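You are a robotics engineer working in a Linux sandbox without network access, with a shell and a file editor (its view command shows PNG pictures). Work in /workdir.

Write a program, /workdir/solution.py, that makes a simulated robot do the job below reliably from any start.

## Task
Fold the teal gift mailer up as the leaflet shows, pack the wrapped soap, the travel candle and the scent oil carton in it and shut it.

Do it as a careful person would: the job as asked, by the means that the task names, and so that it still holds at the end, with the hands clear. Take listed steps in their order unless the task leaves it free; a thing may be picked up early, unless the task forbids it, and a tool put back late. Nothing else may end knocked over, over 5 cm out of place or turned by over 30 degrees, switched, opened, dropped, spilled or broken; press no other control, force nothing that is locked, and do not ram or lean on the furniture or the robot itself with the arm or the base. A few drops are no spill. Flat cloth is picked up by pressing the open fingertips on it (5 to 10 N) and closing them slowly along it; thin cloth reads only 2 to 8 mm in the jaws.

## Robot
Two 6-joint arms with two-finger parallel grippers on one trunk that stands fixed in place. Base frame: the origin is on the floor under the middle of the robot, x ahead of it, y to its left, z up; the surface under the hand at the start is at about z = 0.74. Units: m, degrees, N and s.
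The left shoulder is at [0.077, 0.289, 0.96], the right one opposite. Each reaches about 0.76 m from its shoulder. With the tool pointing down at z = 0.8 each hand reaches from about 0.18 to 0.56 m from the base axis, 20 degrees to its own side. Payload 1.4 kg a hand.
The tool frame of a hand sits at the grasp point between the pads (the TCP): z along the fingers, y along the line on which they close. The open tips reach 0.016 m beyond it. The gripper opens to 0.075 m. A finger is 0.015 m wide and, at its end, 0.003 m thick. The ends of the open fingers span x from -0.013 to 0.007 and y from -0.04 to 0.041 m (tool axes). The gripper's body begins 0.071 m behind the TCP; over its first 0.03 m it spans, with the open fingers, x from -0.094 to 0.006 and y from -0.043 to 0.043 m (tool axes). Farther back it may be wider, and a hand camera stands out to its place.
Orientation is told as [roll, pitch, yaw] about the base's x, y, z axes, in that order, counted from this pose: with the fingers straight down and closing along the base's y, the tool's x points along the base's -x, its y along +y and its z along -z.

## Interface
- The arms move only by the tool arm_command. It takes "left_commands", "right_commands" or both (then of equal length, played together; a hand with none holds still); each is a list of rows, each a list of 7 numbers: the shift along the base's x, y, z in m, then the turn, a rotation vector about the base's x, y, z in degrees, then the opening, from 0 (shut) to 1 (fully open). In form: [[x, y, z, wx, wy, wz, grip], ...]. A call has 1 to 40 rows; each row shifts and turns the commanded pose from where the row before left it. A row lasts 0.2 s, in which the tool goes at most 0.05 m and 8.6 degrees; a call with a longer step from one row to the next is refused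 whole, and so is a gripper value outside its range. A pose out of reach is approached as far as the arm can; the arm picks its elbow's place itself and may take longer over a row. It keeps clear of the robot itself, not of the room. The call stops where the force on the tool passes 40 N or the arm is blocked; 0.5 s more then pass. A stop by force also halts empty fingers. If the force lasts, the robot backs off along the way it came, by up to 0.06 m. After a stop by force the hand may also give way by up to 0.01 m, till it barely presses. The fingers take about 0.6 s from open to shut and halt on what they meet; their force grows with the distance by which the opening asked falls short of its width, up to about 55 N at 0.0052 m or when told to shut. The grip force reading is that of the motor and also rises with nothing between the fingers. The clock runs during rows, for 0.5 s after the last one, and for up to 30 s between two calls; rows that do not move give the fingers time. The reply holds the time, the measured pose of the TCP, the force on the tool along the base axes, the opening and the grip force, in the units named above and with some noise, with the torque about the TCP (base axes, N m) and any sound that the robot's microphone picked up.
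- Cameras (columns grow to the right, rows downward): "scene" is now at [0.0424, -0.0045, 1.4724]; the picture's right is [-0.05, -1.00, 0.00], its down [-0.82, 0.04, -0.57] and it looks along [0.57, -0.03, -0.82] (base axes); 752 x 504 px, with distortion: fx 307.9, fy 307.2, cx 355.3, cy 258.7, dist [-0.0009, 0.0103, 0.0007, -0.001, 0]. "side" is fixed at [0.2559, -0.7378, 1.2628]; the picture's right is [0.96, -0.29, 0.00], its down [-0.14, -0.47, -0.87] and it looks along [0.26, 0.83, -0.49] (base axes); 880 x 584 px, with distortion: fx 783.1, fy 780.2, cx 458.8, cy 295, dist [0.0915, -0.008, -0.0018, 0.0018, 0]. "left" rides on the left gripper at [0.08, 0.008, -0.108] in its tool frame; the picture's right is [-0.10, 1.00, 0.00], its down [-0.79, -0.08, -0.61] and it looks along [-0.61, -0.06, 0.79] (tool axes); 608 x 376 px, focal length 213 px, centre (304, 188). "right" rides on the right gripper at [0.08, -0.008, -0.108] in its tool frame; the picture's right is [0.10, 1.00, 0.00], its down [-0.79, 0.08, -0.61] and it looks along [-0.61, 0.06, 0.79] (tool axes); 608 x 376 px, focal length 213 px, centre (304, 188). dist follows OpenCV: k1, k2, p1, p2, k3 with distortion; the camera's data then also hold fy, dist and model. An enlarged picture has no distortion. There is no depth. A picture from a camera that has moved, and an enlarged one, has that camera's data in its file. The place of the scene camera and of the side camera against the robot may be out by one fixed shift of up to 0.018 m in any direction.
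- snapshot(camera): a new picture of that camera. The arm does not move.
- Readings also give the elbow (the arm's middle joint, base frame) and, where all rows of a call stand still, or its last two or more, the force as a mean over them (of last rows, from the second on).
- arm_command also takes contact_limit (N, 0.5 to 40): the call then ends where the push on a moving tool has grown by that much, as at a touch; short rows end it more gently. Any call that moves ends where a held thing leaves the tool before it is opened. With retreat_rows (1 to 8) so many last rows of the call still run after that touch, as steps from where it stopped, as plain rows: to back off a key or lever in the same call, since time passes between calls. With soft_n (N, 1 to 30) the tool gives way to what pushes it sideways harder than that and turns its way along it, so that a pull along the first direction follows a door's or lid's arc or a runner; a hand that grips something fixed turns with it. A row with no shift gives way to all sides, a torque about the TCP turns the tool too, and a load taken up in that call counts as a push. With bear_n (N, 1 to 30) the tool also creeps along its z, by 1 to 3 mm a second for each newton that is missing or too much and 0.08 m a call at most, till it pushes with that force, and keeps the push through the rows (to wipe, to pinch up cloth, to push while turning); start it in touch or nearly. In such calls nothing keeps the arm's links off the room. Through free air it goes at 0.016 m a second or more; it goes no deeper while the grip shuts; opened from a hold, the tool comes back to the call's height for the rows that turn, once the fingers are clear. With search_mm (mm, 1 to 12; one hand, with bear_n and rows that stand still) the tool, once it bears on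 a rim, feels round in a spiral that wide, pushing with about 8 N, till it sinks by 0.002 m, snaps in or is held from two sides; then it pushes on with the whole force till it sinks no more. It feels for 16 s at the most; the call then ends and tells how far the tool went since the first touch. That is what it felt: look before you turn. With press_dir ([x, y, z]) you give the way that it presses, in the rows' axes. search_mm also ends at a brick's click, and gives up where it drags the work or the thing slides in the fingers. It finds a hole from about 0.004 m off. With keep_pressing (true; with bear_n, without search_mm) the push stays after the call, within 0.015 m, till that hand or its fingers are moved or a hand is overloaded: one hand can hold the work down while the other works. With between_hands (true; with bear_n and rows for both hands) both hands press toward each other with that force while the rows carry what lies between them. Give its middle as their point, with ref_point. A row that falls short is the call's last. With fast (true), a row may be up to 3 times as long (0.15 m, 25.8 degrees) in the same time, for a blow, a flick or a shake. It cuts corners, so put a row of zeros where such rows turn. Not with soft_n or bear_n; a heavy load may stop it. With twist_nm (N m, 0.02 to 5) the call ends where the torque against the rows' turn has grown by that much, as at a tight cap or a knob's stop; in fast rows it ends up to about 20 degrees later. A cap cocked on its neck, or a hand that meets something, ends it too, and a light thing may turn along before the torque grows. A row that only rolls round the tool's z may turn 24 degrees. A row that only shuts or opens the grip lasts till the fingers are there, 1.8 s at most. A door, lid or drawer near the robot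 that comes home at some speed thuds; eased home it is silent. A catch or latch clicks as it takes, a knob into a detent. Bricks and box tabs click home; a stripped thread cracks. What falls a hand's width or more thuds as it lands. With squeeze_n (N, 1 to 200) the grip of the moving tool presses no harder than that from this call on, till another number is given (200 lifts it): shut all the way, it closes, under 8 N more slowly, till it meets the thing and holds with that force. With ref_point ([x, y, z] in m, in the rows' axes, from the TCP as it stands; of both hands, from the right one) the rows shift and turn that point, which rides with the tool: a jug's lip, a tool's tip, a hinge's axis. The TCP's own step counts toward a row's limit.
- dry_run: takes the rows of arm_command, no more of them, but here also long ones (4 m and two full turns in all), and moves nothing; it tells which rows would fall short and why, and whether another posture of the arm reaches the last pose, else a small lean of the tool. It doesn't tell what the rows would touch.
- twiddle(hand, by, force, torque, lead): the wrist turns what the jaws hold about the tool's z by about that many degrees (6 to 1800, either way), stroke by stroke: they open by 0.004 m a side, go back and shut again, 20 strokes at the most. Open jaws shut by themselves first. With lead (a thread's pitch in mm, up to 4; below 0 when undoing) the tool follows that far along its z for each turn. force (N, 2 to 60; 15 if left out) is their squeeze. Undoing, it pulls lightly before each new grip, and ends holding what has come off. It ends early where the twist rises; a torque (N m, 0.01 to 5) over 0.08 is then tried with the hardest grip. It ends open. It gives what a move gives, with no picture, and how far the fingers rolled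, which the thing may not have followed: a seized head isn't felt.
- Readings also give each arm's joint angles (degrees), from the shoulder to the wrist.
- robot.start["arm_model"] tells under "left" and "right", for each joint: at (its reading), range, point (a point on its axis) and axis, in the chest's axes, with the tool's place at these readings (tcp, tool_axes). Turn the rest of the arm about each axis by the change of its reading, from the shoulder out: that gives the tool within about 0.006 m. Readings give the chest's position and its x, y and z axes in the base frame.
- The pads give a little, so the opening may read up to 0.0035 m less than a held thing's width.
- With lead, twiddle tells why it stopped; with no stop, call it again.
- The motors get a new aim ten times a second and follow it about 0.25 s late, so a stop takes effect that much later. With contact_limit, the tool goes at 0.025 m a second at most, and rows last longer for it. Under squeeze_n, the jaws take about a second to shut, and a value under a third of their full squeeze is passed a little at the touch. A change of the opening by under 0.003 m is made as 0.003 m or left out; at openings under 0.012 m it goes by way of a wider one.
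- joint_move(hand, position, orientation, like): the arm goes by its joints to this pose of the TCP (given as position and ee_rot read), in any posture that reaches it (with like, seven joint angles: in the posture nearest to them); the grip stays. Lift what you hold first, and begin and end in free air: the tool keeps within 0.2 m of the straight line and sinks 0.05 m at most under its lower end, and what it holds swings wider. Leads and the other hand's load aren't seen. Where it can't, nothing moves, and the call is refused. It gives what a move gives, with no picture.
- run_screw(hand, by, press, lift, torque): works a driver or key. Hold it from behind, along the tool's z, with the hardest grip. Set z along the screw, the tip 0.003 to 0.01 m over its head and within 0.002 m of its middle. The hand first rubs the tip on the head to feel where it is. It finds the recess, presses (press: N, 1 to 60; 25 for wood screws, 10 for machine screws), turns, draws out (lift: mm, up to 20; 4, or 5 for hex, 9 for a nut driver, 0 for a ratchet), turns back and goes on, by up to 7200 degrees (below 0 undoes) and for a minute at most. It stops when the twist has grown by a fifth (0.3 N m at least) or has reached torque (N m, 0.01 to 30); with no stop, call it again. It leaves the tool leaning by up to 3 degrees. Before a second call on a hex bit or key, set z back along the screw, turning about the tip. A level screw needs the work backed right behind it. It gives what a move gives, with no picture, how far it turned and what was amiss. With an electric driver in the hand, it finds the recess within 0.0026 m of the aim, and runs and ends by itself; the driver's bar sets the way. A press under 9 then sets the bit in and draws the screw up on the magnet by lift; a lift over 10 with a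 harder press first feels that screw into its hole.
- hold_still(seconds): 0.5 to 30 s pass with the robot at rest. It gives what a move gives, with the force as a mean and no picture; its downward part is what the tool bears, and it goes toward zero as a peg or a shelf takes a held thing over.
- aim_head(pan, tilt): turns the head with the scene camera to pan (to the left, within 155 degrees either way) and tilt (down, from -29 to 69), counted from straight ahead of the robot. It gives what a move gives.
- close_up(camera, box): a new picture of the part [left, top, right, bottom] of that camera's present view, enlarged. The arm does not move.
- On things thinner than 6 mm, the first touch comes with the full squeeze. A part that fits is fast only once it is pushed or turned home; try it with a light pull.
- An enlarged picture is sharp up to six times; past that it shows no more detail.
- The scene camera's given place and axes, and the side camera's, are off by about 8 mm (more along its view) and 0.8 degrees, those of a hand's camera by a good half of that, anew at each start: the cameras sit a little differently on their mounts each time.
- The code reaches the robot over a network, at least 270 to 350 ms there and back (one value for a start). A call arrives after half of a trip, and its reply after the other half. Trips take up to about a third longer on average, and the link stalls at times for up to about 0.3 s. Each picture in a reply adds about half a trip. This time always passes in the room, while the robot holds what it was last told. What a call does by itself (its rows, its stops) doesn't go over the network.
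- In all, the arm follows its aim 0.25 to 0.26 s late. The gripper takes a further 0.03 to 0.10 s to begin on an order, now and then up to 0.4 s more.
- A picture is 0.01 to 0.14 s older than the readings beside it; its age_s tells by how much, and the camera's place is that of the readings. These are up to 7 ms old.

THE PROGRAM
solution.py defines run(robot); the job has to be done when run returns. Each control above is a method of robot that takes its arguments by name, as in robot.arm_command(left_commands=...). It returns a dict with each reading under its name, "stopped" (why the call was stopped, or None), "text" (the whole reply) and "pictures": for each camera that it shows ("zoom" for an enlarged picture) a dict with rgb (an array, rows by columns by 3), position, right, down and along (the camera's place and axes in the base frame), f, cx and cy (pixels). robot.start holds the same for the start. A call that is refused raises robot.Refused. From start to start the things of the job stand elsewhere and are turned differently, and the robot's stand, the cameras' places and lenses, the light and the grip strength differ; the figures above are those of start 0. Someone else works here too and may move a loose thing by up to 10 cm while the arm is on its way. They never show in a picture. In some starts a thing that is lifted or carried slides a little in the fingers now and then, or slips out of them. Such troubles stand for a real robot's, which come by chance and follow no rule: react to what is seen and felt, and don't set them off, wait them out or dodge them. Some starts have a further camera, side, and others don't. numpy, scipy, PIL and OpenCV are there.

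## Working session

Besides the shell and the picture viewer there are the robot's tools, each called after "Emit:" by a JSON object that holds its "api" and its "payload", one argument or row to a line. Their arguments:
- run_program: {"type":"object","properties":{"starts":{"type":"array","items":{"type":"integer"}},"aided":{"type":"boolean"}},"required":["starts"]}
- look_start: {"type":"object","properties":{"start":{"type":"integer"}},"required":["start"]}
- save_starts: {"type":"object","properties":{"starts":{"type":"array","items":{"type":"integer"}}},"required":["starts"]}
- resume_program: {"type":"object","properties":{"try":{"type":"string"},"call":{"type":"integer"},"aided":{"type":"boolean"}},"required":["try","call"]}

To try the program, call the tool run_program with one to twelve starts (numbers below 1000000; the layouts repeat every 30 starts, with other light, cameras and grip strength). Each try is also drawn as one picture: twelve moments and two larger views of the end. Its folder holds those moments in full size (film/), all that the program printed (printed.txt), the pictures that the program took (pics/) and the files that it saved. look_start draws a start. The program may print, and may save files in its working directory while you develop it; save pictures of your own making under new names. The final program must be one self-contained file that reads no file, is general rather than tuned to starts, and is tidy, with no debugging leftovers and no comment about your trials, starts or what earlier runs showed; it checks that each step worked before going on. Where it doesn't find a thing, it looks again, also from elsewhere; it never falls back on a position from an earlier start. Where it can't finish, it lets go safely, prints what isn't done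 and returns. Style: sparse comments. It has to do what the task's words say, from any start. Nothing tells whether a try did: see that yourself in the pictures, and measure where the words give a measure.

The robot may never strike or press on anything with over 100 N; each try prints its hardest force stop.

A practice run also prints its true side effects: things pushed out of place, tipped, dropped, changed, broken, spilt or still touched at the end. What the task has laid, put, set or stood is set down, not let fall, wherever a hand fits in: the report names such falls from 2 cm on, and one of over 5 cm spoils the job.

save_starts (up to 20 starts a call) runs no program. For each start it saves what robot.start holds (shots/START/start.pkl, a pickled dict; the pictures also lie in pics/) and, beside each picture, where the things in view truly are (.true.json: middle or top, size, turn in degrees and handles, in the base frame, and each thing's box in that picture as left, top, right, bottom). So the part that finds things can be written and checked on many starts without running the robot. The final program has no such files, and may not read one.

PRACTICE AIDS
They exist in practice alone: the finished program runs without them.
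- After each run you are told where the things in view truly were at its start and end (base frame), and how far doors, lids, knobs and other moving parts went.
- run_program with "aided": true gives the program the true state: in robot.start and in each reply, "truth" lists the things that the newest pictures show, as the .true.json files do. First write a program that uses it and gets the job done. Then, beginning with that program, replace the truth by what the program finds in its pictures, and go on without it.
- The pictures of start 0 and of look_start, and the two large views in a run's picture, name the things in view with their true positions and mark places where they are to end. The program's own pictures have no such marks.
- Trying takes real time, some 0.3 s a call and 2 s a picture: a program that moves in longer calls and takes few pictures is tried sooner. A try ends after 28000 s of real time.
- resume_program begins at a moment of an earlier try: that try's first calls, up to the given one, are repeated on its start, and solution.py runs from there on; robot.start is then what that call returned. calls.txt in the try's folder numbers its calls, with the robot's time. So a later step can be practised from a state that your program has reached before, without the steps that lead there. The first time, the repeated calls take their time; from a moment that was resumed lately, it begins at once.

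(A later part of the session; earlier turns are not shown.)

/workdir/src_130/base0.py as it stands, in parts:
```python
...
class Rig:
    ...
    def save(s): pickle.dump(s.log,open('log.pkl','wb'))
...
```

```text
truly, parts that move: teal gift mailer right front ear turns from 90 (shut) to 0 (open) degrees: -0 at the start, -38.1 to 164.2 on the way, 89.5 at the end; teal gift mailer right outer wall turns from 90 (shut) to 0 (open) degrees: -0 at the start, -0.1 to 90.5 on the way, 89.5 at the end; teal gift mailer right wall top turns from 90 (shut) to 0 (open) degrees: 0 at the start, -0.6 to 94.9 on the way, 93.6 at the end; teal gift mailer right inner wall turns from 90 (shut) to 0 (open) degrees: 0 at the start, 0 to 110 on the way, 85.7 at the end; teal gift mailer front wall turns from 90 (shut) to 0 (open) degrees: 0 at the start, 0 to 150 on the way, 89.1 at the end; teal gift mailer right back ear turns from 90 (shut) to 0 (open) degrees: 0 at the start, -25.1 to 165.5 on the way, 89.5 at the end; teal gift mailer back wall turns from 90 (shut) to 0 (open) degrees: -0 at the start, -0 to 148.1 on the way, 91.3 at the end; teal gift mailer right lid wing turns from 90 (shut) to 0 (open) degrees: 0 at the start, 0 to 172 on the way, 90.6 at the end
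The mailer is folded, packed and shut.

start 359: the program ran to its end; ended at 1106 s after 478 calls; force stops 0; side effects: none; picture: runs/130_start359/film.png
truly, at the start (base frame, m): teal gift mailer middle [0.396, 0.158, 0.741], turned -119.0 degrees; wrapped soap middle [0.657, -0.16, 0.759], turned 86.0 degrees; teal gift mailer inside top [0.399, 0.156, 0.743], turned -119.0 degrees; travel candle middle [0.568, -0.145, 0.761], turned 83.0 degrees; scent oil carton middle [0.483, -0.142, 0.761], turned 78.0 degrees; teal gift mailer right front ear middle [0.271, 0.097, 0.741], turned to -0.0 degrees (shut 90.0, open 0.0); teal gift mailer right outer wall middle [0.338, 0.052, 0.741], turned to -0.0 degrees (shut 90.0, open 0.0); teal gift mailer right wall top middle [0.323, 0.025, 0.741], turned to 0.0 degrees (shut 90.0, open 0.0); teal gift mailer front wall middle [0.325, 0.197, 0.741], turned to 0.0 degrees (shut 90.0, open 0.0); teal gift mailer right inner wall middle [0.309, -0.002, 0.741], turned to 0.0 degrees (shut 90.0, open 0.0); teal gift mailer right back ear middle [0.412, 0.02, 0.741], turned to 0.0 degrees (shut 90.0, open 0.0); teal gift mailer back wall middle [0.468, 0.119, 0.741], turned to -0.0 degrees (shut 90.0, open 0.0); teal gift mailer left front ear middle [0.38, 0.296, 0.741], turned to -0.0 degrees (shut 90.0, open 0.0); teal gift mailer right lid wing middle [0.49, -0.009, 0.741], turned to 0.0 degrees (shut 90.0, open 0.0); teal gift mailer left outer wall middle [0.454, 0.264, 0.741], turned to -0.0 degrees (shut 90.0, open 0.0); gift goods board middle [0.568, -0.149, 0.744], turned 83.0 degrees
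truly, at the end (base frame, m): teal gift mailer middle [0.401, 0.068, 0.741], turned -89.0 degrees; wrapped soap middle [0.391, 0.019, 0.753], turned 2.0 degrees; teal gift mailer inside top [0.405, 0.068, 0.743], turned -89.0 degrees; travel candle middle [0.417, 0.078, 0.755], turned 69.0 degrees; scent oil carton middle [0.4, 0.119, 0.755], turned 4.0 degrees; teal gift mailer left front ear middle [0.368, 0.157, 0.768], turned to 89.5 degrees (shut 90.0, open 0.0); teal gift mailer left wall top middle [0.398, 0.158, 0.796], turned to 91.8 degrees (shut 90.0, open 0.0); teal gift mailer left outer wall middle [0.398, 0.161, 0.769], turned to 89.5 degrees (shut 90.0, open 0.0); teal gift mailer left inner wall middle [0.398, 0.154, 0.769], turned to 87.4 degrees (shut 90.0, open 0.0); teal gift mailer left lid wing middle [0.399, 0.15, 0.774], turned to 89.7 degrees (shut 90.0, open 0.0); teal gift mailer left back ear middle [0.428, 0.158, 0.767], turned to 89.5 degrees (shut 90.0, open 0.0); teal gift mailer front wall middle [0.346, 0.066, 0.769], turned to 89.2 degrees (shut 90.0, open 0.0); teal gift mailer tuck flap middle [0.349, 0.066, 0.768], turned to 88.1 degrees (shut 90.0, open 0.0); teal gift mailer right front ear middle [0.372, -0.023, 0.768], turned to 89.5 degrees (shut 90.0, open 0.0); teal gift mailer right wall top middle [0.403, -0.023, 0.797], turned to 88.4 degrees (shut 90.0, open 0.0)
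truly, parts that move: teal gift mailer right front ear turns from 90 (shut) to 0 (open) degrees: -0 at the start, -39.4 to 163.5 on the way, 89.5 at the end; teal gift mailer right outer wall turns from 90 (shut) to 0 (open) degrees: -0 at the start, -0.1 to 90.5 on the way, 89.5 at the end; teal gift mailer right wall top turns from 90 (shut) to 0 (open) degrees: 0 at the start, -0.6 to 92.8 on the way, 88.4 at the end; teal gift mailer front wall turns from 90 (shut) to 0 (open) degrees: 0 at the start, 0 to 150.7 on the way, 89.2 at the end; teal gift mailer right inner wall turns from 90 (shut) to 0 (open) degrees: 0 at the start, 0 to 111 on the way, 90.8 at the end; teal gift mailer right back ear turns from 90 (shut) to 0 (open) degrees: 0 at the start, -24.9 to 162.1 on the way, 89.5 at the end; teal gift mailer back wall turns from 90 (shut) to 0 (open) degrees: -0 at the start, -0.1 to 148.2 on the way, 91.1 at the end; teal gift mailer left front ear turns from 90 (shut) to 0 (open) degrees: -0 at the start, -39.4 to 153.5 on the way, 89.5 at the end
The mailer is folded, packed and shut.
```

```bash
cd /workdir && cp final_130.py keep_final.py && ls runs/130_start356 runs/130_start356/film; ls runs/130_start356/pics | tail -6
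```

```text
runs/130_start356:
calls.txt
film
film.png
pics
printed.txt
solution.py

runs/130_start356/film:
00_0s.png
01_33s.png
02_95s.png
03_140s.png
04_198s.png
05_277s.png
06_437s.png
07_596s.png
08_736s.png
09_859s.png
10_1057s.png
11_1196s.png
578_zoom.json
578_zoom.png
580_zoom.json
580_zoom.png
581_right.json
581_right.png
```

View /workdir/runs/130_start356/film.png

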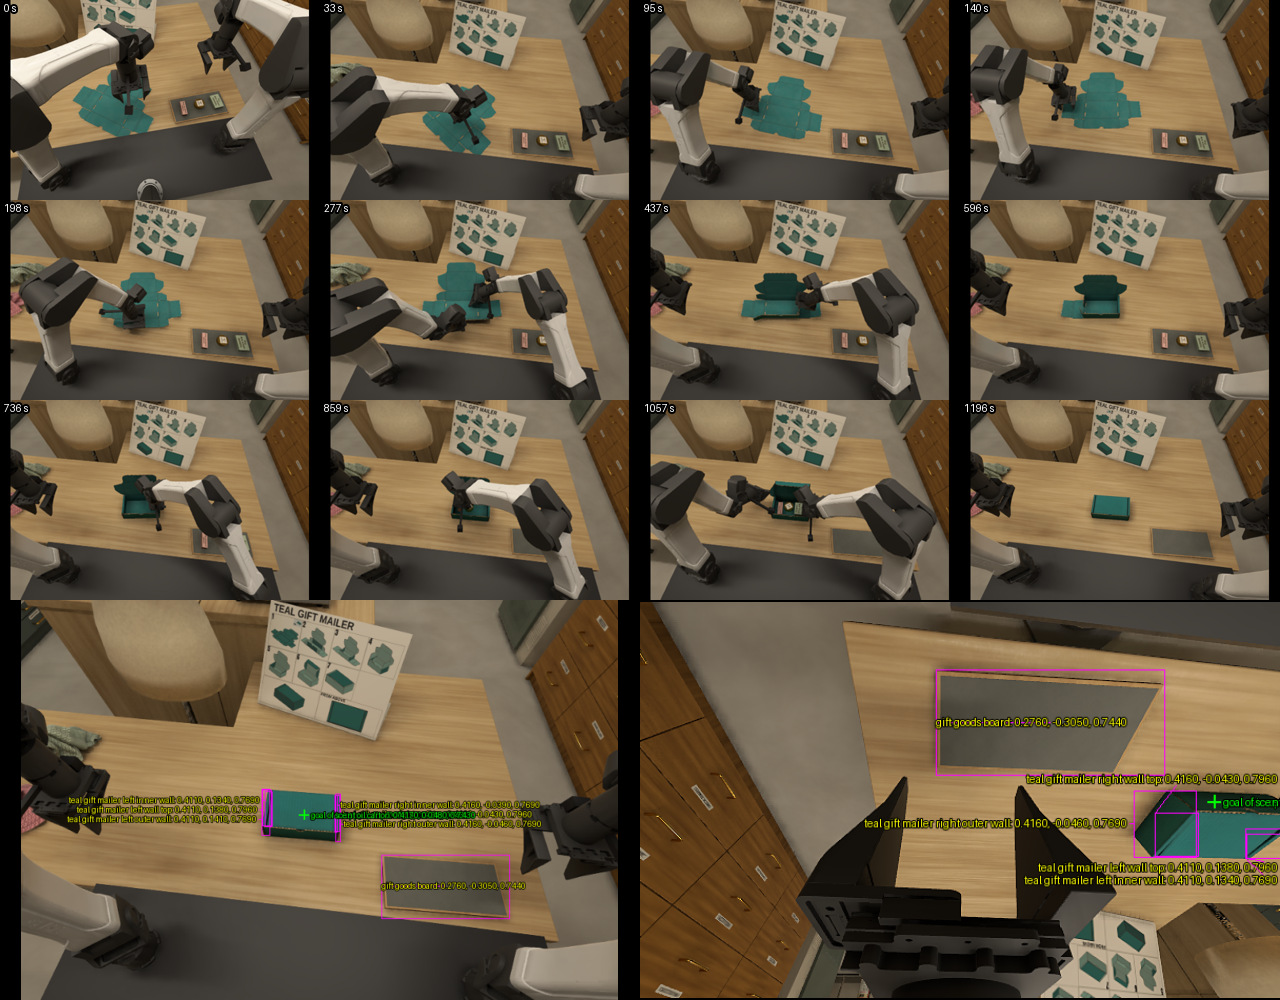

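```bash
cd /workdir && cat > ends.py <<'E'
import sys,glob
from PIL import Image,ImageDraw
D=sorted(glob.glob(f'runs/{sys.argv[1]}_*')); W,H=400,300
im=Image.new('RGB',(4*W,-(-len(D)//4)*H))
for i,d in enumerate(D):
    f=sorted(glob.glob(d+'/pics/*_right.png'))[-1]
    t=Image.open(f).convert('RGB').crop((224,40,384,160)).resize((W,H),Image.LANCZOS); t=t.point(lambda v:min(255,int(v*1.4))); ImageDraw.Draw(t).text((4,4),d[-3:],fill='yellow')
    im.paste(t,(i%4*W,i//4*H))
im.save('v_ends.png')
E
python3 ends.py 130
```

```text
(no output)
```

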